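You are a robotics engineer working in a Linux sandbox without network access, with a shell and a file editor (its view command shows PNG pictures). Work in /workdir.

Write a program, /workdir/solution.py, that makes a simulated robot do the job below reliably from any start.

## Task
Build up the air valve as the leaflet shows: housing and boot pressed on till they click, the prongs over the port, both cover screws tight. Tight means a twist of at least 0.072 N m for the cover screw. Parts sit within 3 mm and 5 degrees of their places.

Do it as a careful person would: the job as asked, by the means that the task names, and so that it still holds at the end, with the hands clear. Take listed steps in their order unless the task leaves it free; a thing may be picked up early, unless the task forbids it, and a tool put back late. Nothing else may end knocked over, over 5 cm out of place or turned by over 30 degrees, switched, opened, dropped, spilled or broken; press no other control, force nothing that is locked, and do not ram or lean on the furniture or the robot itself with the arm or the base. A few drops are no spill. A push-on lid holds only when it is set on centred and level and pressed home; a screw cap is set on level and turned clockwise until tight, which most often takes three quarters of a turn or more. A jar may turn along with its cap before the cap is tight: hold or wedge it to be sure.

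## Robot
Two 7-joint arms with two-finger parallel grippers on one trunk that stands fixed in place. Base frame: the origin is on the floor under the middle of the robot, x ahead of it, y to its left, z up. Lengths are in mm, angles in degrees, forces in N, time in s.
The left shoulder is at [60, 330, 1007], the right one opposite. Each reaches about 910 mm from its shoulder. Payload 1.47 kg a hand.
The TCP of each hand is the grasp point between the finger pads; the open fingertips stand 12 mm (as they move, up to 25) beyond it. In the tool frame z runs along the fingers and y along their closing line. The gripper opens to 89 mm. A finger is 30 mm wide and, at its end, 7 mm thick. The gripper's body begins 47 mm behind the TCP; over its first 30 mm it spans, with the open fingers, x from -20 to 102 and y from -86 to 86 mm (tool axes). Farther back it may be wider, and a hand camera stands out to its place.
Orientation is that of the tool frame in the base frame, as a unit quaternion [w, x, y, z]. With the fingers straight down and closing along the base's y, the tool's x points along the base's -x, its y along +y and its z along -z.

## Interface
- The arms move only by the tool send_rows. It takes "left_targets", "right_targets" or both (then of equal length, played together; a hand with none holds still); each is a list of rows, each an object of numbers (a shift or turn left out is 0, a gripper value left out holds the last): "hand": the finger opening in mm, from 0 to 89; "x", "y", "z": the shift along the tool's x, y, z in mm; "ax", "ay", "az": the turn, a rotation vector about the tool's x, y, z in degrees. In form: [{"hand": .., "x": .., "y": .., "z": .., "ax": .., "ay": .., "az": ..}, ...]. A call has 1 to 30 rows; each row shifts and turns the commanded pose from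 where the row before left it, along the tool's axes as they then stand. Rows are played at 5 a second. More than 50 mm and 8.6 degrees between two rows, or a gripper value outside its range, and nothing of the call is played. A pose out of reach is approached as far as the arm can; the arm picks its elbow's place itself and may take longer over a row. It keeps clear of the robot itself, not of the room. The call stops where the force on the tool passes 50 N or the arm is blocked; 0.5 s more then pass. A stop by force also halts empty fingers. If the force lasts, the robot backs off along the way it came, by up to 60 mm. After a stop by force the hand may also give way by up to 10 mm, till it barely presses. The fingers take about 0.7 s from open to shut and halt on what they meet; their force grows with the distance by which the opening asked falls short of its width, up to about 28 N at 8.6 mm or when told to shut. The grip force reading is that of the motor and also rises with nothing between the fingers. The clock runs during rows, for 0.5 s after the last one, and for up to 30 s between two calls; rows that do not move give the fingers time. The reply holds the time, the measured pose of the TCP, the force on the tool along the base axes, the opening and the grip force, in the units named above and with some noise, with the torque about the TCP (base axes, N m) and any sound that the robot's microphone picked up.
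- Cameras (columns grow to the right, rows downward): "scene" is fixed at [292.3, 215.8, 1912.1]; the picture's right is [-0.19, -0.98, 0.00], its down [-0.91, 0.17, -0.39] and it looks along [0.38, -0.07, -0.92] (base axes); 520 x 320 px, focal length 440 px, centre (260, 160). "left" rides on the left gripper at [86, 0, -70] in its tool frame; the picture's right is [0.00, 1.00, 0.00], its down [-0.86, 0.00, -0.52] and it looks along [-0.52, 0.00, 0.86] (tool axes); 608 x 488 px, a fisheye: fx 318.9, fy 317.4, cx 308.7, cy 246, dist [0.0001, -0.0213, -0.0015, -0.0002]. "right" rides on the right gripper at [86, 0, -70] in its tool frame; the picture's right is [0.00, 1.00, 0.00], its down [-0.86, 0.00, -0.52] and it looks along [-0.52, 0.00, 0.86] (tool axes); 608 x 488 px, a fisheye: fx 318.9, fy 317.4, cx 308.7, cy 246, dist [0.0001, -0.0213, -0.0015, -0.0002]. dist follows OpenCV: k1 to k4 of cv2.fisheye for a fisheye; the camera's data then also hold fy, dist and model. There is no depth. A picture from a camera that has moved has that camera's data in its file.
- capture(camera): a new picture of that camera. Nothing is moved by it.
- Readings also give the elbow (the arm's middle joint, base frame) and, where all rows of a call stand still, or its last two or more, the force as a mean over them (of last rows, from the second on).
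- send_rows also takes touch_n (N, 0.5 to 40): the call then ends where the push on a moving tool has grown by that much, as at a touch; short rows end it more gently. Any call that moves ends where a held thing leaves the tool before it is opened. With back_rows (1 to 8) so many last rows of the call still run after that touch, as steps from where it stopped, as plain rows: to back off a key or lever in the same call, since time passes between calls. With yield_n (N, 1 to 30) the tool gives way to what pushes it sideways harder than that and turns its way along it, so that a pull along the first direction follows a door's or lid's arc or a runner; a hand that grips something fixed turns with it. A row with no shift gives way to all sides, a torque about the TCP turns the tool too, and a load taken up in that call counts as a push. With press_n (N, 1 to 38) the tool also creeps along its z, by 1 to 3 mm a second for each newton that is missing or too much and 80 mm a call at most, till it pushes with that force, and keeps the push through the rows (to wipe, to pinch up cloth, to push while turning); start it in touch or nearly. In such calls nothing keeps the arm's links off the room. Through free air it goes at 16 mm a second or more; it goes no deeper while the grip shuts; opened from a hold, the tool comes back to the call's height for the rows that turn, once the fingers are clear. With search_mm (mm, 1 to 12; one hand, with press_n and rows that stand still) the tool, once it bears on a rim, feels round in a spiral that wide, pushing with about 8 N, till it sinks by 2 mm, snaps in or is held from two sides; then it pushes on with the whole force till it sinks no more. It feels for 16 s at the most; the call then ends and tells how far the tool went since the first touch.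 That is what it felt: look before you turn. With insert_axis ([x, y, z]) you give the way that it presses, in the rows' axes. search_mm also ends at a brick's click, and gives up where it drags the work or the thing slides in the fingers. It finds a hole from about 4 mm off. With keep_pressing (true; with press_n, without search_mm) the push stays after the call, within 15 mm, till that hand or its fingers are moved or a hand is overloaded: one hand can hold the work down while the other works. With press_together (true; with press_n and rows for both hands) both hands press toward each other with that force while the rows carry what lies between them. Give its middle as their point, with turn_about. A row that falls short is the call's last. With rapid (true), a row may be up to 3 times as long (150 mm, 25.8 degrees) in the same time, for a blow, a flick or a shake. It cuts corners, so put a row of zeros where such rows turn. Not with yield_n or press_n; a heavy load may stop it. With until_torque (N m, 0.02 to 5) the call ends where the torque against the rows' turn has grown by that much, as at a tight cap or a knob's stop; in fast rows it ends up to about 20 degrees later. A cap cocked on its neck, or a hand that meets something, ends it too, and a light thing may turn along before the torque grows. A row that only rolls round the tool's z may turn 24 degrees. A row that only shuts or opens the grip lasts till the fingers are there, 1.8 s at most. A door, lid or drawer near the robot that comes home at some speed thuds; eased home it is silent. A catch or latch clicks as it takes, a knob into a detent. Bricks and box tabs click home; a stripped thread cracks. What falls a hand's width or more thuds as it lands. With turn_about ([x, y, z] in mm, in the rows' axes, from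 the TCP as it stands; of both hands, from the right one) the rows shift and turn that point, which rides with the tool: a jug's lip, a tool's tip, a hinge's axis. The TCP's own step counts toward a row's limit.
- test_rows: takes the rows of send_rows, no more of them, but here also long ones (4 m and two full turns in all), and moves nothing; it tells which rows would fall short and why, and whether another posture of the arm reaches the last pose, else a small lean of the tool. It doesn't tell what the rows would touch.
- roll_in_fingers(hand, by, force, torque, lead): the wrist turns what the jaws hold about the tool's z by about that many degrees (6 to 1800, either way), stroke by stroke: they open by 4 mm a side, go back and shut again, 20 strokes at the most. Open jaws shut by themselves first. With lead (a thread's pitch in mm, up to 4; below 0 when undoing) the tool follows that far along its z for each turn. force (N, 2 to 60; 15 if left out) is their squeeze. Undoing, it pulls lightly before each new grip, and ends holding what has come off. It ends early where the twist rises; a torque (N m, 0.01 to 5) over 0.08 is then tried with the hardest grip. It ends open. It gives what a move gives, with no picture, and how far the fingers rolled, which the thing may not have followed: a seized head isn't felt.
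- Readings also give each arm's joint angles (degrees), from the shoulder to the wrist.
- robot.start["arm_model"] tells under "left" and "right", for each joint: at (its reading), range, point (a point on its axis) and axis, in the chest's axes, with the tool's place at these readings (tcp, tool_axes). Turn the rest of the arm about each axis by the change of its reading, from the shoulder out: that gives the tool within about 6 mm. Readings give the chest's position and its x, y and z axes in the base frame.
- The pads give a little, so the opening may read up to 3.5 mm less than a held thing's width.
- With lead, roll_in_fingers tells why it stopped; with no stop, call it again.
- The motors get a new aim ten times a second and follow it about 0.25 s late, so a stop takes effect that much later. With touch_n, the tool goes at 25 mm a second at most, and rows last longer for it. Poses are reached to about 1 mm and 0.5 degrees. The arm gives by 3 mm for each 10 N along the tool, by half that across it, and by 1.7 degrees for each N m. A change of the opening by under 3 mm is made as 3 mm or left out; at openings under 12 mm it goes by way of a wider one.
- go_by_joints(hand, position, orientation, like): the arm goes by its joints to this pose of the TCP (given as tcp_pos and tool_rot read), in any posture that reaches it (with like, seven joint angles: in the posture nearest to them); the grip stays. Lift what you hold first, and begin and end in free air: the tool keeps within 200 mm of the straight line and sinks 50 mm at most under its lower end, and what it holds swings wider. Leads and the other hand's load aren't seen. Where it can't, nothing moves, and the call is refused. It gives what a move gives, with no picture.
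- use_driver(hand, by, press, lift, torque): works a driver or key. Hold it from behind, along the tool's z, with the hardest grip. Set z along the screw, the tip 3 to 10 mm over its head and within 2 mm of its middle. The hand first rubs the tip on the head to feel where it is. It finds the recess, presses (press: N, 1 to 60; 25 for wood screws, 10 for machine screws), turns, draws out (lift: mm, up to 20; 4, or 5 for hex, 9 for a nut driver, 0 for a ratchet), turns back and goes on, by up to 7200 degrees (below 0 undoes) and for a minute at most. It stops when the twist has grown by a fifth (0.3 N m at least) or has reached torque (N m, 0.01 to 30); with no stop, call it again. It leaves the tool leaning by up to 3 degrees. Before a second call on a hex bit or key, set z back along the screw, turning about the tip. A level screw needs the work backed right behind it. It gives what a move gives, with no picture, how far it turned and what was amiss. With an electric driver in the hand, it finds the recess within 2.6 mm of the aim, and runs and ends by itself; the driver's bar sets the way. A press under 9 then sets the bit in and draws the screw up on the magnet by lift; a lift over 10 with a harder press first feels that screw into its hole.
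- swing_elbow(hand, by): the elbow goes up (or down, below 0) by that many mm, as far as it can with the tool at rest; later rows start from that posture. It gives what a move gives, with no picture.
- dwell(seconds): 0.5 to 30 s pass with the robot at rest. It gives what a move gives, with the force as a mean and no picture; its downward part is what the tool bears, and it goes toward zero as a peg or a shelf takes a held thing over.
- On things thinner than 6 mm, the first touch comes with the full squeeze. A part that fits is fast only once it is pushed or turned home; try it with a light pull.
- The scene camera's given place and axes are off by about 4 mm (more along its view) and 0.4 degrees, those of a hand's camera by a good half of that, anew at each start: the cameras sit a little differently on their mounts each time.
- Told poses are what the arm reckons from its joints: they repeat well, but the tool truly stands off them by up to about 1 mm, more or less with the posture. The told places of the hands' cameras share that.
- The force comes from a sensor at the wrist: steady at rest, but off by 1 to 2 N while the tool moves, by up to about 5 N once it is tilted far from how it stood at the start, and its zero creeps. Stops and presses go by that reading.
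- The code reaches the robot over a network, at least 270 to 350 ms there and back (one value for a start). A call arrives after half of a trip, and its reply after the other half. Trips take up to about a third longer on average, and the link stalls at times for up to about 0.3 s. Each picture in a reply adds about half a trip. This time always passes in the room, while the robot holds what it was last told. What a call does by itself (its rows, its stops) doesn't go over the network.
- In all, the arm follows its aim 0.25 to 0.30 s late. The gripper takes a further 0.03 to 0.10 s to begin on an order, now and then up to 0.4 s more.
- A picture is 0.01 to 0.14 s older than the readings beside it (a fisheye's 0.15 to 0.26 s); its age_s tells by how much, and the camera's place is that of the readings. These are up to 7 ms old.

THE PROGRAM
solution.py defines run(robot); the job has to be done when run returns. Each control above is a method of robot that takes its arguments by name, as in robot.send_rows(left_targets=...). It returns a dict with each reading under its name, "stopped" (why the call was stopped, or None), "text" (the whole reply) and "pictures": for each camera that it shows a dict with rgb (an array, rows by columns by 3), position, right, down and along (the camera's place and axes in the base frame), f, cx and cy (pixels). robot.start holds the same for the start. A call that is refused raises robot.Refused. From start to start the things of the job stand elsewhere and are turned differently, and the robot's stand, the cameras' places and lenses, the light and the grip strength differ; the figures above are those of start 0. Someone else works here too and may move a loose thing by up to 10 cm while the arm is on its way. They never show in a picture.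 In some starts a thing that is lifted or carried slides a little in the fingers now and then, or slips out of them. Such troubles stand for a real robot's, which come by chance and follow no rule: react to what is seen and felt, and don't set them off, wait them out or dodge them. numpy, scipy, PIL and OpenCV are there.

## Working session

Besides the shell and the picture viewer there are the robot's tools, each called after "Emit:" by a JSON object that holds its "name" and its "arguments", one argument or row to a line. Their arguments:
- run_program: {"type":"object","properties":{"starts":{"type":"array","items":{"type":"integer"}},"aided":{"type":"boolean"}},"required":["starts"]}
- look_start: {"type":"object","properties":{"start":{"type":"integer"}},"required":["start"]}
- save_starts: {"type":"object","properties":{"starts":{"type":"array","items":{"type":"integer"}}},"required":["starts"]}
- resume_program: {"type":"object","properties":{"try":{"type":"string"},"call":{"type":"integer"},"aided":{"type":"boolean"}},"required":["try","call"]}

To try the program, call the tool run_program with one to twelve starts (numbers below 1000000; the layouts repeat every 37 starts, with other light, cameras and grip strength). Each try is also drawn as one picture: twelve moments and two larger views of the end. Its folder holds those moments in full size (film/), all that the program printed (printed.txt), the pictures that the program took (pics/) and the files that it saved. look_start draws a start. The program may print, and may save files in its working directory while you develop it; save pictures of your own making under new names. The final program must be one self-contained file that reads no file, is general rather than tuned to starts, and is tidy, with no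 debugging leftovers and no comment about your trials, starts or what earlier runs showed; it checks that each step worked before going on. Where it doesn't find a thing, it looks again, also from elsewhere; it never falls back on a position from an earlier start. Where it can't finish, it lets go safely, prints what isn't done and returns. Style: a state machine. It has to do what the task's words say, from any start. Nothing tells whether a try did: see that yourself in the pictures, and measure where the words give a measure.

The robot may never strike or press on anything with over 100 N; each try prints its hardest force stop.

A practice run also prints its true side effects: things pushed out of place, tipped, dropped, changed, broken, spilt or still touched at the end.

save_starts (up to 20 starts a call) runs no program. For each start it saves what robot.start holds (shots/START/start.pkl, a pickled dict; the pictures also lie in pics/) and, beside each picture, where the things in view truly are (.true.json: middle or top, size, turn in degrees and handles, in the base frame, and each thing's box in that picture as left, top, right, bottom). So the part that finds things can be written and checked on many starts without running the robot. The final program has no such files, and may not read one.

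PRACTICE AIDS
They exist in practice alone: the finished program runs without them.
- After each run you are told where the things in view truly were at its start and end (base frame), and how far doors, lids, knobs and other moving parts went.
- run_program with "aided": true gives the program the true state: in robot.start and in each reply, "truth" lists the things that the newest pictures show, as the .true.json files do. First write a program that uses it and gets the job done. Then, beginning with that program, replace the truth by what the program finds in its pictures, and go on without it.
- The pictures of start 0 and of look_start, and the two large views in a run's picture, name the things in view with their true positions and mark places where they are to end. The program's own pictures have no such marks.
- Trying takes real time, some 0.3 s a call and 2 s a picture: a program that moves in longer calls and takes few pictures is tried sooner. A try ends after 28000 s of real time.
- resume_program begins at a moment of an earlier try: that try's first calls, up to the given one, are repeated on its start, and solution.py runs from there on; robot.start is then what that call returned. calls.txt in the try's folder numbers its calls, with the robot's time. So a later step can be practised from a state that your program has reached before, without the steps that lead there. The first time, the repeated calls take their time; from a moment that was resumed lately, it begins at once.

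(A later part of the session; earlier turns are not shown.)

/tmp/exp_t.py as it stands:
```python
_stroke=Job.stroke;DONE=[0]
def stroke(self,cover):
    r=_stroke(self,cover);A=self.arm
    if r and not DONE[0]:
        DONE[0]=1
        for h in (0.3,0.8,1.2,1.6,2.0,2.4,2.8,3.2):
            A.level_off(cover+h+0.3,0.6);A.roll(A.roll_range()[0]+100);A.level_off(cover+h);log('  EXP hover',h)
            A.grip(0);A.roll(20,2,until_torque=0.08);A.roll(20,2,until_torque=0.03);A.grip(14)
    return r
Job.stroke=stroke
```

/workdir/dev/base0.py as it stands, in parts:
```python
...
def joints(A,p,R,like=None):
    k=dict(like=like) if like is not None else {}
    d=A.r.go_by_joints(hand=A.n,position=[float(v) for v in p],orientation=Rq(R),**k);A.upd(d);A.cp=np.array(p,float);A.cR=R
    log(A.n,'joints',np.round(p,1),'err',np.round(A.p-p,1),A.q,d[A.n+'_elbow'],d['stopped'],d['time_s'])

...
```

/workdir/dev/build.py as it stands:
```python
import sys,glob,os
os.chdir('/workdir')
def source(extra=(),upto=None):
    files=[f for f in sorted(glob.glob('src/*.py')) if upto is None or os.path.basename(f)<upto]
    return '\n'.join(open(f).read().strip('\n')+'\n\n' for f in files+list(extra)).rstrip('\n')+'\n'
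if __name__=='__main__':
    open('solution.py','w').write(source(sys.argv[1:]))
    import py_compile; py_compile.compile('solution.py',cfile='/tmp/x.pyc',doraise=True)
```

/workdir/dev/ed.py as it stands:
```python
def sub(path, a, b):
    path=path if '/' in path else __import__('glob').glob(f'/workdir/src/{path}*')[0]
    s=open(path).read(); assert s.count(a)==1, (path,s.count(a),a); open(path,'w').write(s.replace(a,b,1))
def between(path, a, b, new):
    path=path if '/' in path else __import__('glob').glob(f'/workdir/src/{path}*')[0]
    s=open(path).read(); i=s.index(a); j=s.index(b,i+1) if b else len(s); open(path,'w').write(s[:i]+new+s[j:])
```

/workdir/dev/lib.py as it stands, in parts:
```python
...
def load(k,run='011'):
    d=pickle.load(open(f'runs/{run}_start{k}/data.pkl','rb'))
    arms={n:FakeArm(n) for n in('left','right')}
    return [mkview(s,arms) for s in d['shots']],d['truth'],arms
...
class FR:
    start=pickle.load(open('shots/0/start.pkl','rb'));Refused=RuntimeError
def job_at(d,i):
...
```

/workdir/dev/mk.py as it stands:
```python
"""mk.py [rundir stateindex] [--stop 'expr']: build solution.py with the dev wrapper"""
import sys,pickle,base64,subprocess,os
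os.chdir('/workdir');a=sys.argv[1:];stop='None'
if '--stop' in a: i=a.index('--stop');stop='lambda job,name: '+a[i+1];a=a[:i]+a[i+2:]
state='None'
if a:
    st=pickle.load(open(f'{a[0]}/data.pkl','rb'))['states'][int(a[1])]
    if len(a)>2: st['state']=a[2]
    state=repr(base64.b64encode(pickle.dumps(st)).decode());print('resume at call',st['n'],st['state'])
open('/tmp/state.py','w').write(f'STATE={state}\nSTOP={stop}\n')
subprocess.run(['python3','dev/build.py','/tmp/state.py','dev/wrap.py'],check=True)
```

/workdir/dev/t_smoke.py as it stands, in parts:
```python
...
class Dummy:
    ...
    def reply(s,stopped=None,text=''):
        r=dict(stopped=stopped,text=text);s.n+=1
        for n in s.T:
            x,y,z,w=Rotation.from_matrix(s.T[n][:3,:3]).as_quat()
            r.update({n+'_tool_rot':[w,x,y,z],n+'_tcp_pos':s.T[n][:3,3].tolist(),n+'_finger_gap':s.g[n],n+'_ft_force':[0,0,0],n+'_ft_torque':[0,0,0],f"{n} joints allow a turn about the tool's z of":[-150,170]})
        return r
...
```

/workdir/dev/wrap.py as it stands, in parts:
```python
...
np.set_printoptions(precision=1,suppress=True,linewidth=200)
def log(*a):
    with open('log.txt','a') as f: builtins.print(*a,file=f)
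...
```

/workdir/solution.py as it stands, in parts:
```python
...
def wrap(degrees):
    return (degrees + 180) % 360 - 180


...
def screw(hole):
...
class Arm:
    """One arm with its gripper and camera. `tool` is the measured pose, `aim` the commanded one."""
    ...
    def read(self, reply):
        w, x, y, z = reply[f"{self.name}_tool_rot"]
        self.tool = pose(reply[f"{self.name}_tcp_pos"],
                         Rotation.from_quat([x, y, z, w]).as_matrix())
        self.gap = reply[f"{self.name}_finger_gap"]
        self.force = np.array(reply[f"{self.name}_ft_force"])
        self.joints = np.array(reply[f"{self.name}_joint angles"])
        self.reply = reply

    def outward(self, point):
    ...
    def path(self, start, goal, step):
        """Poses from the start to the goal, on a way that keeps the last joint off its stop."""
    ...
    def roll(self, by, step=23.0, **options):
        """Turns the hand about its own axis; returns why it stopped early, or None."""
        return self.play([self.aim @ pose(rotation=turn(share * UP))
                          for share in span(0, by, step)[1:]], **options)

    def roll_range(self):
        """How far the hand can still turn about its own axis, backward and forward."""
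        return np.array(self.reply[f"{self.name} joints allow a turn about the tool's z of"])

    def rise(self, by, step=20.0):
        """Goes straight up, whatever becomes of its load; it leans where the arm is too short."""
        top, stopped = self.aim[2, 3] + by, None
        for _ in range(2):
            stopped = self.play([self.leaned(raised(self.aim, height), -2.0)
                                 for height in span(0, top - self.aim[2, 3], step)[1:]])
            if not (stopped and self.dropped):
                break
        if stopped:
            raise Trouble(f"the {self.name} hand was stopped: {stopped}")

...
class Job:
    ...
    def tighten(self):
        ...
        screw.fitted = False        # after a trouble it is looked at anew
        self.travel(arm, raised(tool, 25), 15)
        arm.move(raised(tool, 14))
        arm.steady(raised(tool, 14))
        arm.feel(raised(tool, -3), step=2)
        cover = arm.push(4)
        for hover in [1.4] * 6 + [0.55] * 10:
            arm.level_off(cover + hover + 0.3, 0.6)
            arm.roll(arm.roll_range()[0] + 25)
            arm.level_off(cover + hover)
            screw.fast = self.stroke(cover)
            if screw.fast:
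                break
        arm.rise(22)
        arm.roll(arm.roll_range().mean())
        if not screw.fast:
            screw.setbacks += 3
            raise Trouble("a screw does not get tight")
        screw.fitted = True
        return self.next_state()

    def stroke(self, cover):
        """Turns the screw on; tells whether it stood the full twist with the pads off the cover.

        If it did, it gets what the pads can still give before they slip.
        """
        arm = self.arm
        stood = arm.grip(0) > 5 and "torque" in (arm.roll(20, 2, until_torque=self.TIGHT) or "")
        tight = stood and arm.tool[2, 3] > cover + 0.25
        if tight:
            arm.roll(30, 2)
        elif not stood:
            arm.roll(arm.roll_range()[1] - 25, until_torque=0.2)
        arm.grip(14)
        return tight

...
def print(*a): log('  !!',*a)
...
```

```bash
cd /workdir; cut -c1-170 runs/040_start64/log.txt | sed -E 's/  +/ /g' | head -120
```

```text
#0 TIGHTEN cover screw call 615 t 1245 j [-25 38 52]
 feel 1 tool-goal [1.2 0.4 3.5] F [0. 0.8 2.1] gap 14.4
 pressed 4 d [ 0.1 -0.1 0. ] z 931.0 F [0. 0.6 3.9] gap 14.4 t 1267
 [628] send_rows: left hand out of reach, approached as far as the arm can: row 15 (row 15: joint 7 at its end (1 is at the shoulder); short by 0.0 mm and 20.0 degree
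 grip 8.8 [-0.9 -1. 1.2] F [-1.5 -1.5 1.2] t 1277
 roll 20 None 8.8 [-5.4 -0.3 2.3] F [ 8.3 -7.6 4.3] T [-0.29, -0.07, 0.01]
 roll -375 row 6 the torque grew by t 9.2 [-5.8 -2.9 0.3] F [ 3.6 -2.3 1. ] T [-0.19, 0.01, 0.03]
 [635] send_rows: left hand out of reach, approached as far as the arm can: row 6 (row 6: joint 7 at its end (1 is at the shoulder); short by 1.0 mm and 20.0 degrees)
 grip 8.8 [-4.8 1.3 0.6] F [4.8 6.4 1.2] t 1297
 roll 20 None 8.8 [-8.9 1.3 1.5] F [8.4 3.5 2.5] T [-0.04, -0.11, 0.04]
 roll -375 None 8.8 [-10.3 0.6 1.4] F [7.7 1.5 2. ] T [-0.05, -0.07, 0.03]
 [648] send_rows: left hand out of reach, approached as far as the arm can: row 17 (row 17: joint 7 at its end (1 is at the shoulder); short by 0.0 mm and 10.0 degree
 grip 8.8 [-8.8 4. 1.5] F [5.2 5.6 1.1] t 1316
 roll 20 None 8.8 [-12.6 4.3 2.5] F [8.3 3.9 1.2] T [-0.02, -0.16, 0.09]
 roll -375 row 7 the torque grew by t 8.8 [-19.6 -5.6 5. ] F [-6.9 -0.4 1.3] T [-0.08, 0.33, 0.03]
 [659] send_rows: left hand out of reach, approached as far as the arm can: row 6 (row 6: joint 7 at its end (1 is at the shoulder); short by 2.0 mm and 21.0 degrees)
 grip 9.2 [-13. 1.3 1.3] F [4.9 3.6 0.9] t 1335
 roll 20 None 9.2 [-16.1 1.2 2. ] F [8.2 0.3 0.8] T [-0.12, -0.1, 0.05]
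 roll -375 None 9.2 [-18.6 -0.7 6.6] F [2.1 0.3 5.2] T [-0.07, 0.0, 0.02]
 [677] send_rows: left hand out of reach, approached as far as the arm can: row 17 (row 17: joint 7 at its end (1 is at the shoulder); short by 0.0 mm and 10.0 degree
 grip 9.6 [-19.3 -0.3 1.6] F [0.3 0.4 1. ] t 1362
 roll 20 None 9.2 [-20.3 3. 2.2] F [ 2. -4. 3.7] T [-0.2, -0.01, -0.02]
 roll -375 None 9.2 [-20.2 6.1 -0.1] F [0.3 0.5 0.8] T [-0.09, 0.08, 0.01]
 [685] send_rows: left hand out of reach, approached as far as the arm can: row 17 (row 17: joint 7 at its end (1 is at the shoulder); short by 0.0 mm and 10.0 degree
 grip 0.0 [-19.9 5.6 1.5] F [0.2 0.4 0.6] t 1386
 roll -375 None 0.0 [-20.5 5.8 1. ] F [0.1 0.4 0.8] T [-0.08, 0.05, 0.02]
 [697] send_rows: left hand out of reach, approached as far as the arm can: row 17 (row 17: joint 7 at its end (1 is at the shoulder); short by 0.0 mm and 10.0 degree
 grip 0.0 [-20.9 6.2 0.9] F [0.3 0.3 0.6] t 1408
 roll -375 None 0.0 [-19.5 8. 1.3] F [0.2 0.1 0.9] T [-0.04, 0.05, 0.0]
 [709] send_rows: left hand out of reach, approached as far as the arm can: row 17 (row 17: joint 7 at its end (1 is at the shoulder); short by 0.0 mm and 10.0 degree
 grip 0.0 [-20.3 6.8 0.5] F [0.3 0.4 0.9] t 1421
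 roll -375 None 0.0 [-20.3 6.3 0.7] F [0.1 0.1 0.9] T [-0.04, 0.05, 0.02]
 [713] send_rows: left hand out of reach, approached as far as the arm can: row 17 (row 17: joint 7 at its end (1 is at the shoulder); short by 0.0 mm and 10.0 degree
 grip 0.0 [-20.3 7. 0.4] F [0.3 0.4 0.8] t 1441
 roll -375 None 0.0 [-20.4 7.3 0.9] F [0.6 0.5 1.1] T [-0.07, 0.1, 0.01]
 [725] send_rows: left hand out of reach, approached as far as the arm can: row 17 (row 17: joint 7 at its end (1 is at the shoulder); short by 0.0 mm and 10.0 degree
 grip 0.0 [-20.5 6.8 0.7] F [0.3 0.3 1. ] t 1458
 roll -375 None 0.0 [-19.7 7.5 0.9] F [0.6 0.3 0.7] T [-0.06, 0.11, 0.02]
 [733] send_rows: left hand out of reach, approached as far as the arm can: row 17 (row 17: joint 7 at its end (1 is at the shoulder); short by 0.0 mm and 10.0 degree
 grip 0.0 [-20.4 7.1 1.5] F [0.3 0.3 0.8] t 1479
 roll -375 None 0.0 [-20.9 6.9 1.2] F [0.5 0.2 0.9] T [-0.06, 0.1, 0.02]
 [745] send_rows: left hand out of reach, approached as far as the arm can: row 17 (row 17: joint 7 at its end (1 is at the shoulder); short by 0.0 mm and 10.0 degree
 grip 0.0 [-20.1 7. 0.7] F [0.3 0.4 0.9] t 1498
 roll -375 None 0.0 [-20.5 7.1 0.6] F [0.3 0.3 1.2] T [-0.08, 0.07, 0.02]
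 [756] send_rows: left hand out of reach, approached as far as the arm can: row 17 (row 17: joint 7 at its end (1 is at the shoulder); short by 0.0 mm and 10.0 degree
 grip 0.0 [-20. 7. 0.6] F [0.3 0.4 0.9] t 1511
 roll -375 None 0.0 [-20.2 7.3 0.6] F [0.3 0.4 0.9] T [-0.09, 0.07, 0.01]
 [760] send_rows: left hand out of reach, approached as far as the arm can: row 17 (row 17: joint 7 at its end (1 is at the shoulder); short by 0.0 mm and 10.0 degree
 grip 0.0 [-20.2 7.4 0.8] F [0.3 0.3 0.9] t 1532
 roll -375 None 0.0 [-20.1 7.3 0.6] F [0.3 0.4 0.8] T [-0.08, 0.07, 0.01]
 [772] send_rows: left hand out of reach, approached as far as the arm can: row 17 (row 17: joint 7 at its end (1 is at the shoulder); short by 0.0 mm and 10.0 degree
 grip 0.0 [-20.4 7.7 -0.3] F [0.6 0.3 1. ] t 1546
 roll -375 None 0.0 [-20.8 7.2 0.3] F [0.4 0.3 0.8] T [-0.06, 0.08, 0.01]
 [779] send_rows: left hand out of reach, approached as far as the arm can: row 17 (row 17: joint 7 at its end (1 is at the shoulder); short by 0.0 mm and 10.0 degree
 grip 0.0 [-20.3 7.4 0.8] F [0.5 0.3 0.7] t 1564
 roll -375 None 0.0 [-20.6 8. 0.4] F [0.4 0.3 0.6] T [-0.06, 0.08, 0.01]
 !! TIGHTEN: a screw does not get tight
#1 RECOVER cover screw call 787 t 1575 j [ 3 44 37]
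#2 VERIFY cover screw call 788 t 1577 j [ 5 44 37]
 fit d [-0.3 -1.5 -2. ] tilt 0.7 q 0.08 230
 fit d [ 0.6 -0. -1.6] tilt 2.2 q 0.08 200
 fit d [-0.9 1.8 2. ] tilt 12.5 q 0.08 218
 fit d [-0.1 -0. -0.4] tilt 16.1 q 0.1 224
 fit d [ 3.4 0.1 -4.4] tilt 14.4 q 0.1 151
 fit d [1.2 0.5 5.3] tilt 13.4 q 0.12 255
 fit d [ 0.9 0.2 -4.6] tilt 15.7 q 0.1 144
 fit d [ 1.3 3.3 -2. ] tilt 20.8 q 0.09 176
 fit d [ 0.7 -0.1 2.2] tilt 26.5 q 0.03 223
 fit d [-0.1 -2.8 -1.3] tilt 30.2 q 0.07 168
 fit d [-0.6 -2.4 -1.4] tilt 37.7 q 0.22 152
 fit d [ 1.8 0.3 -2.3] tilt 30.5 q 0.16 159
 fit d [ 1.8 3. -2.4] tilt 31.5 q 0.21 163
 fit d [-0.7 -0.8 0.1] tilt 32.4 q 0.13 202
 fit d [0.4 1.5 3.7] tilt 13.5 q 0.11 310
 fit d [0.9 0.6 5.1] tilt 18.5 q 0.06 313
 fit d [ 3.1 -1.1 -0.2] tilt 10.1 q 0.08 269
 fit d [ 1.3 1. -1. ] tilt 7.0 q 0.07 282
 fit d [ 1.1 0.5 -1.5] tilt 13.1 q 0.12 254
 fit d [0.7 2.3 0.7] tilt 20.4 q 0.1 285
 fit d [ 1.4 1. -0.2] tilt 21.8 q 0.07 281
 fit d [2.1 0.9 3.6] tilt 48.0 q 0.1 357
 fit d [ 2.3 -0.7 -2.1] tilt 26.6 q 0.11 256
 fit d [ 4.1 -0.8 -3.7] tilt 24.3 q 0.11 218
 fit d [1.2 0.4 1.3] tilt 25.6 q 0.09 289
 fit d [-0.4 4. 0.2] tilt 26.3 q 0.11 273
 fit d [ 0.7 1.3 -0.7] tilt 34.2 q 0.1 275
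 fit d [-1.1 1.8 2.3] tilt 2.0 q 0.08 338
 fit d [ 1.5 -1.7 -1.4] tilt 12.5 q 0.06 310
 fit d [ 2.8 1.1 -1.6] tilt 14.5 q 0.08 314
 fit d [ 1.8 0.7 -4.3] tilt 11.7 q 0.09 315
 fit d [ 2.1 1.2 -4. ] tilt 13.4 q 0.07 303
 fit d [ 1.9 -0.4 0.7] tilt 26.2 q 0.11 350
 fit d [-2.5 3.5 -0.8] tilt 16.9 q 0.11 319
 fit d [-0.5 -1. 0.6] tilt 31.5 q 0.09 340
 fit d [ 3.3 -0.3 -4.4] tilt 25.1 q 0.13 296
 fit d [3.1 1. 0.3] tilt 11.2 q 0.1 336
 fit d [2.1 2. 0.2] tilt 21.2 q 0.09 315
 fit d [ 2.5 -0.9 0.6] tilt 35.4 q 0.12 348
 fit d [-1.7 0.7 1.5] tilt 33.4 q 0.1 323
 fit d [-1.3 -0.8 -5. ] tilt 80.8 q 0.21 173
 fit d [ 1.4 -1.4 -3. ] tilt 177.4 q 0.13 351
 fit d [ 0.1 0.6 -0.7] tilt 81.2 q 0.18 383
 fit d [-1. 0.6 -3.3] tilt 79.0 q 0.09 278
 fit d [-0.8 0.1 -1.8] tilt 29.6 q 0.12 310
 fit d [-2.5 1.8 -3.3] tilt 5.4 q 0.2 280
 fit d [ 2.3 -2.5 -4.4] tilt 18.5 q 0.12 268
 fit d [-3.7 3. -3.4] tilt 25.0 q 0.23 274
 fit d [ 1.6 0.4 -1.2] tilt 34.0 q 0.08 318
 fit d [ 2.3 1.9 -0.9] tilt 75.3 q 0.1 384
 fit d [2.7 0.3 2.8] tilt 92.1 q 0.06 398
 fit d [ 0. -1.4 -0.3] tilt 22.9 q 0.12 344
 !! The cover screw is not on its seat.
 at [-61. 35.5 34.9] tilt 25.0 TRUE-me [ 63.1 -87.2 12.1] tilt 6/25
#3 PICK cover screw call 801 t 1605 j [ 9 21 18]
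 RELAY(r s8 tau45 pt23 tw16>110 o10 c10.5) ->t81 [-150.9 10.2]
 RELAY(r s8 tau45 pt23 tw16>110 o10 c10.5) ->t81 [-150.9 10.2]
 parked True [-11.2 0.7 11.3 94.2 -0.1 85.1 0.1]
 refine 1 f1.60 s0.52 d [ 0.4 -0.4 -0. ]
 refine 5 f1.00 s0.47 d [ 0.3 -0.6 0. ]
 feel 0 tool-goal [1.3 0.7 0.1] F [-1.1 0. -0.1] gap 29.6
```

```bash
cd /workdir; python3 - <<'E'
import sys;sys.path.insert(0,'dev')
from ed import *
sub('d_','''return np.array(self.reply[f"{self.name} joints allow''','''return np.sort(self.reply[f"{self.name} joints allow''')
import pickle
s=pickle.load(open('shots/0/start.pkl','rb'))
for k in s:
    if 'allow' in k: print(k,s[k])
print([l for l in s['text'].split('\n') if 'allow' in l])
E
python3 dev/mk.py runs/038_start64 76 --stop "name!='tighten'" && cat /tmp/exp_t.py >> solution.py
```

```text
[]
resume at call 615 tighten
```

```bash
cd /workdir; grep -rhao "[a-z]* joints allow a turn[^|]\{0,80\}" runs/0[0-3]*/printed.txt runs/0[0-3]*/log.txt 2>/dev/null | head -8; grep -rn "joints allow" dev/*.py | cut -c1-220 | head; python3 - <<'E'
import pickle,glob
def walk(o,d=0):
    if isinstance(o,dict):
        ks=[k for k in o if isinstance(k,str) and 'allow' in k]
        if ks: yield {k:o[k] for k in o if isinstance(k,str) and ('allow' in k or 'joint angles' in k)}
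        for v in o.values(): yield from walk(v)
    elif isinstance(o,(list,tuple)) and len(o)<2000:
        for v in o: yield from walk(v)
n=0
for f in sorted(glob.glob('runs/0[0-2]*/*.pkl')):
    try: d=pickle.load(open(f,'rb'))
    except Exception as e: continue
    for x in list(walk(d))[:30:6]: print(f,x);n+=1
    if n>8: break
E
```

```text
left joints allow a turn about the tool's z of: [50.0, -340.0]
left joints allow a turn about the tool's z of", 'chest position', 'chest axes', 'truth', 'pictures'])
left joints allow a turn about the tool's z of: [220.0, -220.0]
left joints allow a turn about the tool's z of: [220.0, -220.0]
left joints allow a turn about the tool's z of: [200.0, -150.0]
left joints allow a turn about the tool's z of: [200.0, -150.0]
left joints allow a turn about the tool's z of: [200.0, -150.0]
left joints allow a turn about the tool's z of: [240.0, -270.0]
dev/expbase.py:22:            extra=[l for l in d.get('text','').split('\n') if l and not any(l.startswith(p) for p in('left joints allow','right joints allow','left_','right_','time_s','chest','picture','truth'))]
dev/t_smoke.py:14:            r.update({n+'_tool_rot':[w,x,y,z],n+'_tcp_pos':s.T[n][:3,3].tolist(),n+'_finger_gap':s.g[n],n+'_ft_force':[0,0,0],n+'_ft_torque':[0,0,0],f"{n} joints allow a turn about the tool's z of":[-15
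dev/wrap.py:18:            extra=[l for l in d.get('text','').split('\n') if l and not l.startswith(('left joints allow','right joints allow','left_','right_','time_s','chest','picture','truth','stopped: the force on the
runs/006_start12/log.pkl {'left_joint angles': [6.3, 8.0, -1.6, 147.8, 0.7, 24.1, 4.1], 'right_joint angles': [61.0, -25.0, -22.1, 114.3, -9.2, 88.9, -139.1], "left joints allow a turn about the tool's z of": [190.0, -180.0]}
runs/006_start12/log.pkl {'left_joint angles': [17.0, -6.1, 11.0, 117.9, 0.9, 68.3, 27.7], 'right_joint angles': [119.1, -39.9, -77.5, 131.8, 22.8, 22.1, 102.8], "left joints allow a turn about the tool's z of": [200.0, -150.0]}
runs/006_start35/log.pkl {'left_joint angles': [5.5, 8.3, -0.9, 147.4, 0.3, 24.3, 4.3], 'right_joint angles': [56.0, -18.8, -17.3, 113.3, -5.5, 84.6, -139.9], "left joints allow a turn about the tool's z of": [190.0, -180.0]}
runs/006_start35/log.pkl {'left_joint angles': [16.2, -6.4, 11.6, 118.3, 1.4, 67.8, 27.2], 'right_joint angles': [119.4, -40.2, -77.7, 131.8, 22.3, 21.9, 102.9], "left joints allow a turn about the tool's z of": [200.0, -150.0]}
runs/008_start12/log.pkl {'left_joint angles': [14.4, -6.0, 17.0, 109.6, 1.8, 76.4, 30.8], 'right_joint angles': [15.6, -9.0, 9.6, 129.0, 72.5, 55.8, 72.5], "right joints allow a turn about the tool's z of": [100.0, -240.0]}
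runs/008_start12/log.pkl {'left_joint angles': [14.5, -6.3, 16.8, 109.9, 1.9, 76.1, 30.7], 'right_joint angles': [12.6, 6.4, 2.7, 137.4, 103.1, 82.5, 35.0], "right joints allow a turn about the tool's z of": [140.0, -210.0]}
runs/008_start12/log.pkl {'left_joint angles': [6.3, -6.5, 24.4, 109.9, 2.8, 76.2, 29.9], 'right_joint angles': [11.1, 5.7, -1.4, 139.2, 99.0, 86.1, 34.6], "right joints allow a turn about the tool's z of": [140.0, -210.0]}
runs/008_start35/log.pkl {'left_joint angles': [15.7, -9.0, 9.6, 129.0, 72.5, 55.5, 72.6], 'right_joint angles': [17.8, -6.0, 13.6, 109.8, 1.5, 76.1, 31.0], "left joints allow a turn about the tool's z of": [240.0, -100.0]}
runs/008_start35/log.pkl {'left_joint angles': [13.3, 4.1, 2.0, 137.5, 102.9, 81.9, 37.4], 'right_joint angles': [10.8, -6.1, 20.4, 109.7, 2.2, 76.1, 30.5], "left joints allow a turn about the tool's z of": [210.0, -130.0]}
runs/008_start35/log.pkl {'left_joint angles': [13.4, 4.9, 1.7, 137.3, 102.9, 82.3, 36.7], 'right_joint angles': [16.9, -5.9, 14.6, 109.5, 1.4, 76.2, 31.3], "left joints allow a turn about the tool's z of": [210.0, -130.0]}
runs/008_start35/log.pkl {'left_joint angles': [17.3, -8.7, 7.9, 129.0, 72.6, 55.6, 72.1], 'right_joint angles': [20.3, -6.0, 11.3, 109.9, 1.1, 75.7, -58.4], "left joints allow a turn about the tool's z of": [240.0, -100.0]}
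```

```bash
cd /workdir; python3 - <<'E'
import sys;sys.path.insert(0,'dev')
from ed import *
between('d_','    def roll_range(','    def rise(','''    def roll_to(self, spin, **options):
        """Turns the hand about its own axis till the last joint stands that far off its middle."""
        return self.roll(spin + self.side * self.joints[6], **options)

''')
sub('h_','arm.roll(arm.roll_range()[0] + 25)','arm.roll_to(-140)')
sub('h_','arm.roll(arm.roll_range().mean())','arm.roll_to(0)')
sub('h_','arm.roll(arm.roll_range()[1] - 25, until_torque=0.2)','arm.roll_to(140, until_torque=0.2)')
sub('h_','''            if screw.fast:
                break
        arm.rise(22)''','''            if screw.fast or np.linalg.norm((arm.tool - tool)[:2, 3]) > 5:
                break
        arm.rise(22)''')
sub('/tmp/exp_t.py','A.roll(A.roll_range()[0]+100)','A.roll_to(-60)')
sub('d_','''        self.joints = np.array(reply[f"{self.name}_joint angles"])
        self.reply = reply
''','''        self.joints = np.array(reply[f"{self.name}_joint angles"])
''')
sub('/workdir/dev/wrap.py','def log(*a):','''_read=Arm.read
def _r(s,reply): s.reply=reply;_read(s,reply)
Arm.read=_r
def log(*a):''')
E
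grep -n '\.reply\|\.force' src/*.py; python3 dev/mk.py runs/038_start64 76 --stop "name!='tighten'" && cat /tmp/exp_t.py >> solution.py
```

```text
src/d_arm.py:51:        self.force = np.array(reply[f"{self.name}_ft_force"])
resume at call 615 tighten
```

Emit:
{"name": "resume_program", "arguments": {
  "try": "038_start64",
  "call": 615,
  "aided": true
}}

```text
start 64: the program ran to its end; ended at 1713 s after 273 calls; force stops 0; side effects: none; picture: runs/041_start64/film.png
truly, at the start (base frame, mm): inlet spring middle [608.0, 163.0, 767.0], turned 114.0 degrees; inlet poppet middle [603.0, 82.0, 770.0], turned 1.0 degrees; fibre gasket middle [640.0, 295.0, 761.0], turned -90.0 degrees; piston spring middle [757.0, 252.0, 770.0], turned 14.0 degrees; valve piston middle [836.0, 278.0, 763.0], turned -74.0 degrees; rubber buffer middle [757.0, -272.0, 759.0], turned -90.0 degrees; thrust ring middle [757.0, -338.0, 762.0], turned -90.0 degrees; top cover middle [743.0, -170.0, 767.0], turned -90.0 degrees; plunger middle [695.0, -272.0, 771.0], turned -90.0 degrees; piston housing middle [737.0, 145.0, 780.0], turned -90.0 degrees; dust boot middle [623.0, -410.0, 750.0], turned 0.0 degrees; cross screwdriver middle [620.0, -245.0, 767.0], turned -90.0 degrees; mounted air valve middle [693.0, -20.0, 802.0], turned -90.0 degrees
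truly, at the end (base frame, mm): valve piston middle [700.0, -19.0, 888.0], turned -101.0 degrees; top cover middle [693.0, -21.0, 912.0], turned -89.0 degrees; plunger middle [695.0, -272.0, 771.0], turned -90.0 degrees; piston housing middle [697.0, -20.0, 872.0], turned -89.0 degrees; cover screw middle [702.0, 27.0, 900.0], turned 74.0 degrees; cover screw middle [703.0, -66.0, 900.0], turned 48.0 degrees; dust boot middle [623.0, -410.0, 750.0], turned 0.0 degrees; mounted air valve middle [693.0, -20.0, 802.0], turned -91.0 degrees; valve board middle [695.0, -20.0, 752.0], turned -90.0 degrees; cross screwdriver middle [620.0, -245.0, 767.0], turned -90.0 degrees; valve leaflet middle [966.0, -76.0, 873.0], turned -91.0 degrees
```

```bash
cd /workdir; ls runs | tail -5; ls runs/041_start64; cat runs/041_start64/log.txt | cut -c1-220 | head -150
```

```text
038_start67
038_start69
039_start30
040_start64
041_start64
calls.txt
data.pkl
film
film.png
log.txt
pics
printed.txt
solution.py
#0 TIGHTEN cover screw call 615 t 1245 j [-25  38  52]
   feel 1 tool-goal [0.4 0.8 3.5] F [0.  0.6 1.7] gap 14.8
   pressed 4 d [ 0.  -0.2  0. ] z 931.0 F [0.2 0.5 4.1] gap 14.4 t 1267
   grip 8.8 [-1.2 -0.9  0.5] F [-3.1  0.2  1.5] t 1281
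    roll 20 None 8.8 [-1.3 -0.9  0.4] F [-2.9  0.8  1.1] T [-0.04, 0.16, 0.03]
    roll 260 None 8.8 [-0.8 -0.4  0. ] F [-3.   0.5  1.1] T [-0.05, 0.17, 0.03]
   grip 8.8 [-1.2 -0.7  1.1] F [-3.   0.7  1.8] t 1294
    roll 20 None 8.8 [-1.1 -0.6  1. ] F [-2.7  0.4  1.6] T [-0.04, 0.12, 0.02]
    roll 254 None 8.8 [-0.8 -0.4  0.3] F [-3.2  0.3  1.1] T [-0.09, 0.18, 0.03]
   grip 8.8 [-0.9 -0.9  1.7] F [-2.4  0.   1.2] t 1314
    roll 20 None 8.8 [-0.9 -1.   1.7] F [-2.9  0.   1.5] T [-0.11, 0.14, 0.03]
    roll 255 None 8.8 [-0.5 -0.4  1.4] F [-4.3  1.9  1.5] T [-0.06, 0.09, 0.03]
   grip 8.8 [-0.6 -1.1  1.4] F [-2.1  0.8  1.3] t 1326
    roll 20 None 8.8 [-0.6 -1.   1.4] F [-2.9  0.5  1.5] T [-0.07, 0.18, 0.02]
    roll 254 None 8.8 [-0.2 -0.5  1.3] F [-3.4  1.1  0.9] T [-0.09, 0.18, 0.02]
   grip 8.8 [-0.7 -0.6  1.3] F [-2.8  1.   1.5] t 1339
    roll 20 None 8.8 [-0.5 -0.4  1.4] F [-3.1  0.6  2. ] T [-0.07, 0.16, 0.02]
    roll 254 None 8.8 [-0.6 -0.5  1.1] F [-2.8  0.8  0.9] T [-0.04, 0.18, 0.03]
   grip 8.8 [-0.4 -1.   0.9] F [-1.9  0.1  0.9] t 1360
    roll 20 None 8.8 [-0.5 -0.9  0.9] F [-3.9  0.8  1.7] T [-0.07, 0.14, 0.03]
    roll 255 None 8.8 [-0.2 -0.5  0.6] F [-3.   1.2  0.8] T [0.0, 0.13, 0.03]
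   grip 8.8 [-0.3 -0.4 -0.1] F [-1.7  0.5  0.8] t 1381
    roll 20 None 8.8 [-0.2 -0.4  0. ] F [-3.5  0.1  1.5] T [-0.04, 0.14, 0.01]
    roll 254 None 8.8 [-0.1 -0.5 -0.3] F [-3.8  0.6  0.8] T [-0.06, 0.11, 0.03]
   grip 8.8 [-0.3 -0.7  0.7] F [-1.3  0.1  0.7] t 1406
    roll 20 None 8.8 [-0.3 -0.7  0.6] F [-3.7 -0.1  0.8] T [-0.16, 0.19, 0.02]
    roll 253 None 8.8 [ 0.  -0.6  0.2] F [-0.5  0.2  0.5] T [-0.1, 0.07, 0.04]
   grip 8.8 [-0.3 -0.5  0.5] F [-2.4  0.4  1. ] t 1420
    roll 20 row 3 the torque grew by t 8.8 [-0.3 -0.5  0.6] F [-1.5  0.8  0.9] T [-0.11, 0.05, 0.03]
    roll 30 None 0.0 [-0.2 -1.   2.5] F [-0.1  0.   4.7] T [-0.1, 0.09, 0.03]
  EXP hover 0.3
   grip 8.8 [-0.1 -0.2  0.2] F [0.6 0.  0.9] t 1435
    roll 20 row 10 the torque grew by  8.8 [-0.4 -0.3  0.1] F [0.5 0.4 0.9] T [-0.08, 0.04, 0.0]
    roll 20 row 2 the torque grew by t 8.8 [-0.3 -0.3  0.1] F [1.1 0.3 0.9] T [-0.1, 0.09, 0.01]
  EXP hover 0.8
   grip 0.0 [-0.3 -0.1  2.5] F [-0.3  1.   4.2] t 1445
     [733] send_rows: stopped in row 3 (left hand): the held thing left the tool; the commanded pose is now the measured one
    roll 20 row 3 the held thing left  0.0 [-0.6 -0.3  2.6] F [0.3 0.5 2.1] T [-0.08, 0.06, 0.02]
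    roll 20 None 0.0 [-0.3 -0.6  2.7] F [0.6 0.7 1.3] T [-0.1, 0.06, 0.02]
  EXP hover 1.2
   grip 0.0 [-0.4  0.1  2.4] F [-0.1  0.9  3.1] t 1454
    roll 20 None 0.0 [-0.8 -0.5  2.7] F [0.6 0.3 3.5] T [-0.08, 0.06, 0.02]
    roll 20 None 0.0 [-1.1 -0.8  2.7] F [ 0.6 -0.7  3.5] T [-0.1, 0.05, 0.02]
  EXP hover 1.6
   grip 0.0 [-0.2 -0.5  2.6] F [0.7 0.3 2.4] t 1467
    roll 20 None 0.0 [-0.9 -0.6  2.6] F [ 0.7 -0.2  3.5] T [-0.07, 0.08, 0.03]
    roll 20 None 0.0 [-0.7 -0.9  2.6] F [ 0.5 -0.1  3.4] T [-0.07, 0.07, 0.02]
  EXP hover 2.0
   grip 0.0 [-0.4 -0.2  2.6] F [0.4 0.5 1.2] t 1478
    roll 20 None 0.0 [-0.5 -0.3  2.6] F [0.3 0.3 1. ] T [-0.09, 0.06, 0.02]
    roll 20 None 0.0 [-0.5  0.   2.6] F [0.3 0.7 1.6] T [-0.07, 0.05, 0.02]
  EXP hover 2.4
   grip 0.0 [-0.3 -1.   2.8] F [0.3 0.4 1. ] t 1496
    roll 20 None 0.0 [-0.1 -0.3  2.8] F [0.3 0.3 1. ] T [-0.07, 0.05, 0.02]
    roll 20 None 0.0 [-0.2 -0.4  2.9] F [0.6 0.8 1.5] T [-0.13, 0.12, 0.01]
  EXP hover 2.8
   grip 0.0 [-0.6 -0.2  2.6] F [0.1 0.6 1.6] t 1514
    roll 20 None 0.0 [-1.  -0.6  2.7] F [0.2 0.1 1.6] T [-0.09, 0.06, 0.02]
    roll 20 None 0.0 [-0.6 -0.6  2.6] F [ 0.2 -0.1  2.7] T [-0.08, 0.04, 0.03]
  EXP hover 3.2
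   grip 0.0 [-0.1 -0.3  3.4] F [0.3 0.4 0.8] t 1528
    roll 20 None 0.0 [0.  0.  3.2] F [0.5 0.3 0.9] T [-0.07, 0.08, 0.02]
    roll 20 None 0.0 [-0.4 -1.   2.9] F [0.3 0.4 1. ] T [-0.09, 0.06, 0.02]
#1 TIGHTEN cover screw call 791 t 1538 j [15 59 31]
   feel 1 tool-goal [0.  0.1 2.9] F [-1.2 -0.6  0.5] gap 14.4
   pressed 4 d [ 0.1  0.2 -0.1] z 930.3 F [-1.2 -0.3  4.1] gap 14.4 t 1560
   grip 8.8 [ 0.  -0.2  0.7] F [-1.2  0.   0.3] t 1570
    roll 20 None 8.8 [0.  0.5 0.7] F [1.1 2.  0.1] T [0.02, -0.19, -0.03]
    roll 259 None 9.2 [ 1.1 -1.5  0.3] F [ 1.8 -1.4  0.1] T [0.0, -0.18, -0.02]
   grip 8.8 [0.1 0.3 0.7] F [-0.5  2.   0.2] t 1591
    roll 20 None 9.2 [0.3 0.6 0.6] F [ 1.1  3.5 -0.3] T [0.05, -0.17, -0.01]
    roll 254 None 9.2 [ 0.8 -1.8  0.2] F [ 2.1 -1.7  0.4] T [-0.02, -0.15, -0.04]
   grip 8.8 [-0.1  0.   0.9] F [-1.8 -0.4  0.4] t 1610
    roll 20 None 8.8 [0.  0.4 0.8] F [0.8 1.8 0.2] T [0.11, -0.2, -0.01]
    roll 255 None 8.8 [ 1.  -1.3  0.2] F [ 0.4 -2.1  0. ] T [-0.04, -0.25, -0.02]
   grip 8.8 [ 0.  -0.1  2.6] F [-0.9  0.7  0. ] t 1629
    roll 20 None 8.8 [0.2 0.1 2.6] F [1.3 1.4 2.3] T [0.12, -0.23, -0.01]
    roll 254 None 8.8 [ 0.8 -1.3  2.2] F [ 0.4 -0.9  1.3] T [0.01, -0.15, -0.02]
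   grip 8.8 [ 0.  -0.1  2.2] F [-1.5  0.3 -0.1] t 1641
    roll 20 None 8.8 [0.1 0.3 2.2] F [1.4 2.1 0.1] T [0.07, -0.23, -0.02]
    roll 254 None 8.8 [ 0.5 -1.3  2. ] F [-1.4 -2.9  1.2] T [-0.07, -0.22, -0.02]
   grip 8.8 [-0.4 -0.1  1.6] F [-2.7 -0.4 -0.1] t 1657
    roll 20 None 8.8 [-0.2  0.4  1.6] F [-1.5  0.3  0. ] T [0.09, -0.18, -0.03]
    roll 253 None 8.8 [ 0.4 -1.6  1. ] F [-0.4 -2.5 -0.1] T [0.03, -0.21, -0.02]
   grip 8.8 [ 0.1 -0.3  0.5] F [-0.9 -0.3  0. ] t 1678
    roll 20 None 8.8 [ 0.2 -0.1  0.5] F [-1.3  0.   0. ] T [0.05, -0.17, -0.01]
    roll 255 None 8.8 [ 0.5 -1.2  0.1] F [ 2.1 -0.6  0. ] T [-0.02, -0.2, -0.01]
   grip 8.8 [0.  0.  0.4] F [-0.8 -0.6 -0.1] t 1691
    roll 20 None 8.8 [0.1 0.3 0.4] F [-1.4 -0.1  0.1] T [0.02, -0.21, -0.03]
    roll 254 None 8.8 [ 0.4 -0.9 -0.1] F [ 1.8 -0.5 -0.1] T [0.0, -0.23, 0.03]
   grip 8.8 [-0.5 -0.2  0.4] F [-1.6  0.  -0.1] t 1703
    roll 20 row 3  the torque grew by  8.8 [-0.2 -0.2  0.4] F [-1.   0.3 -0.2] T [0.03, -0.11, -0.02]
    roll 30 None 8.8 [0.1 0.5 0.5] F [-0.3 -0.1  0.2] T [0.04, -0.16, 0.01]
#2 LOCATE plunger call 888 t 1713 j [10 57 35]
END t 1712.6 calls 888
```

```bash
cd /workdir; wc -l src/*
```

```text
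   108 src/a_geometry.py
   152 src/b1_shapes.py
    72 src/b2_models.py
   153 src/b3_parts.py
   220 src/c_vision.py
   233 src/d_arm.py
    58 src/e_bench.py
   326 src/f_search.py
   313 src/g_plan.py
   649 src/h_job.py
  2284 total
```

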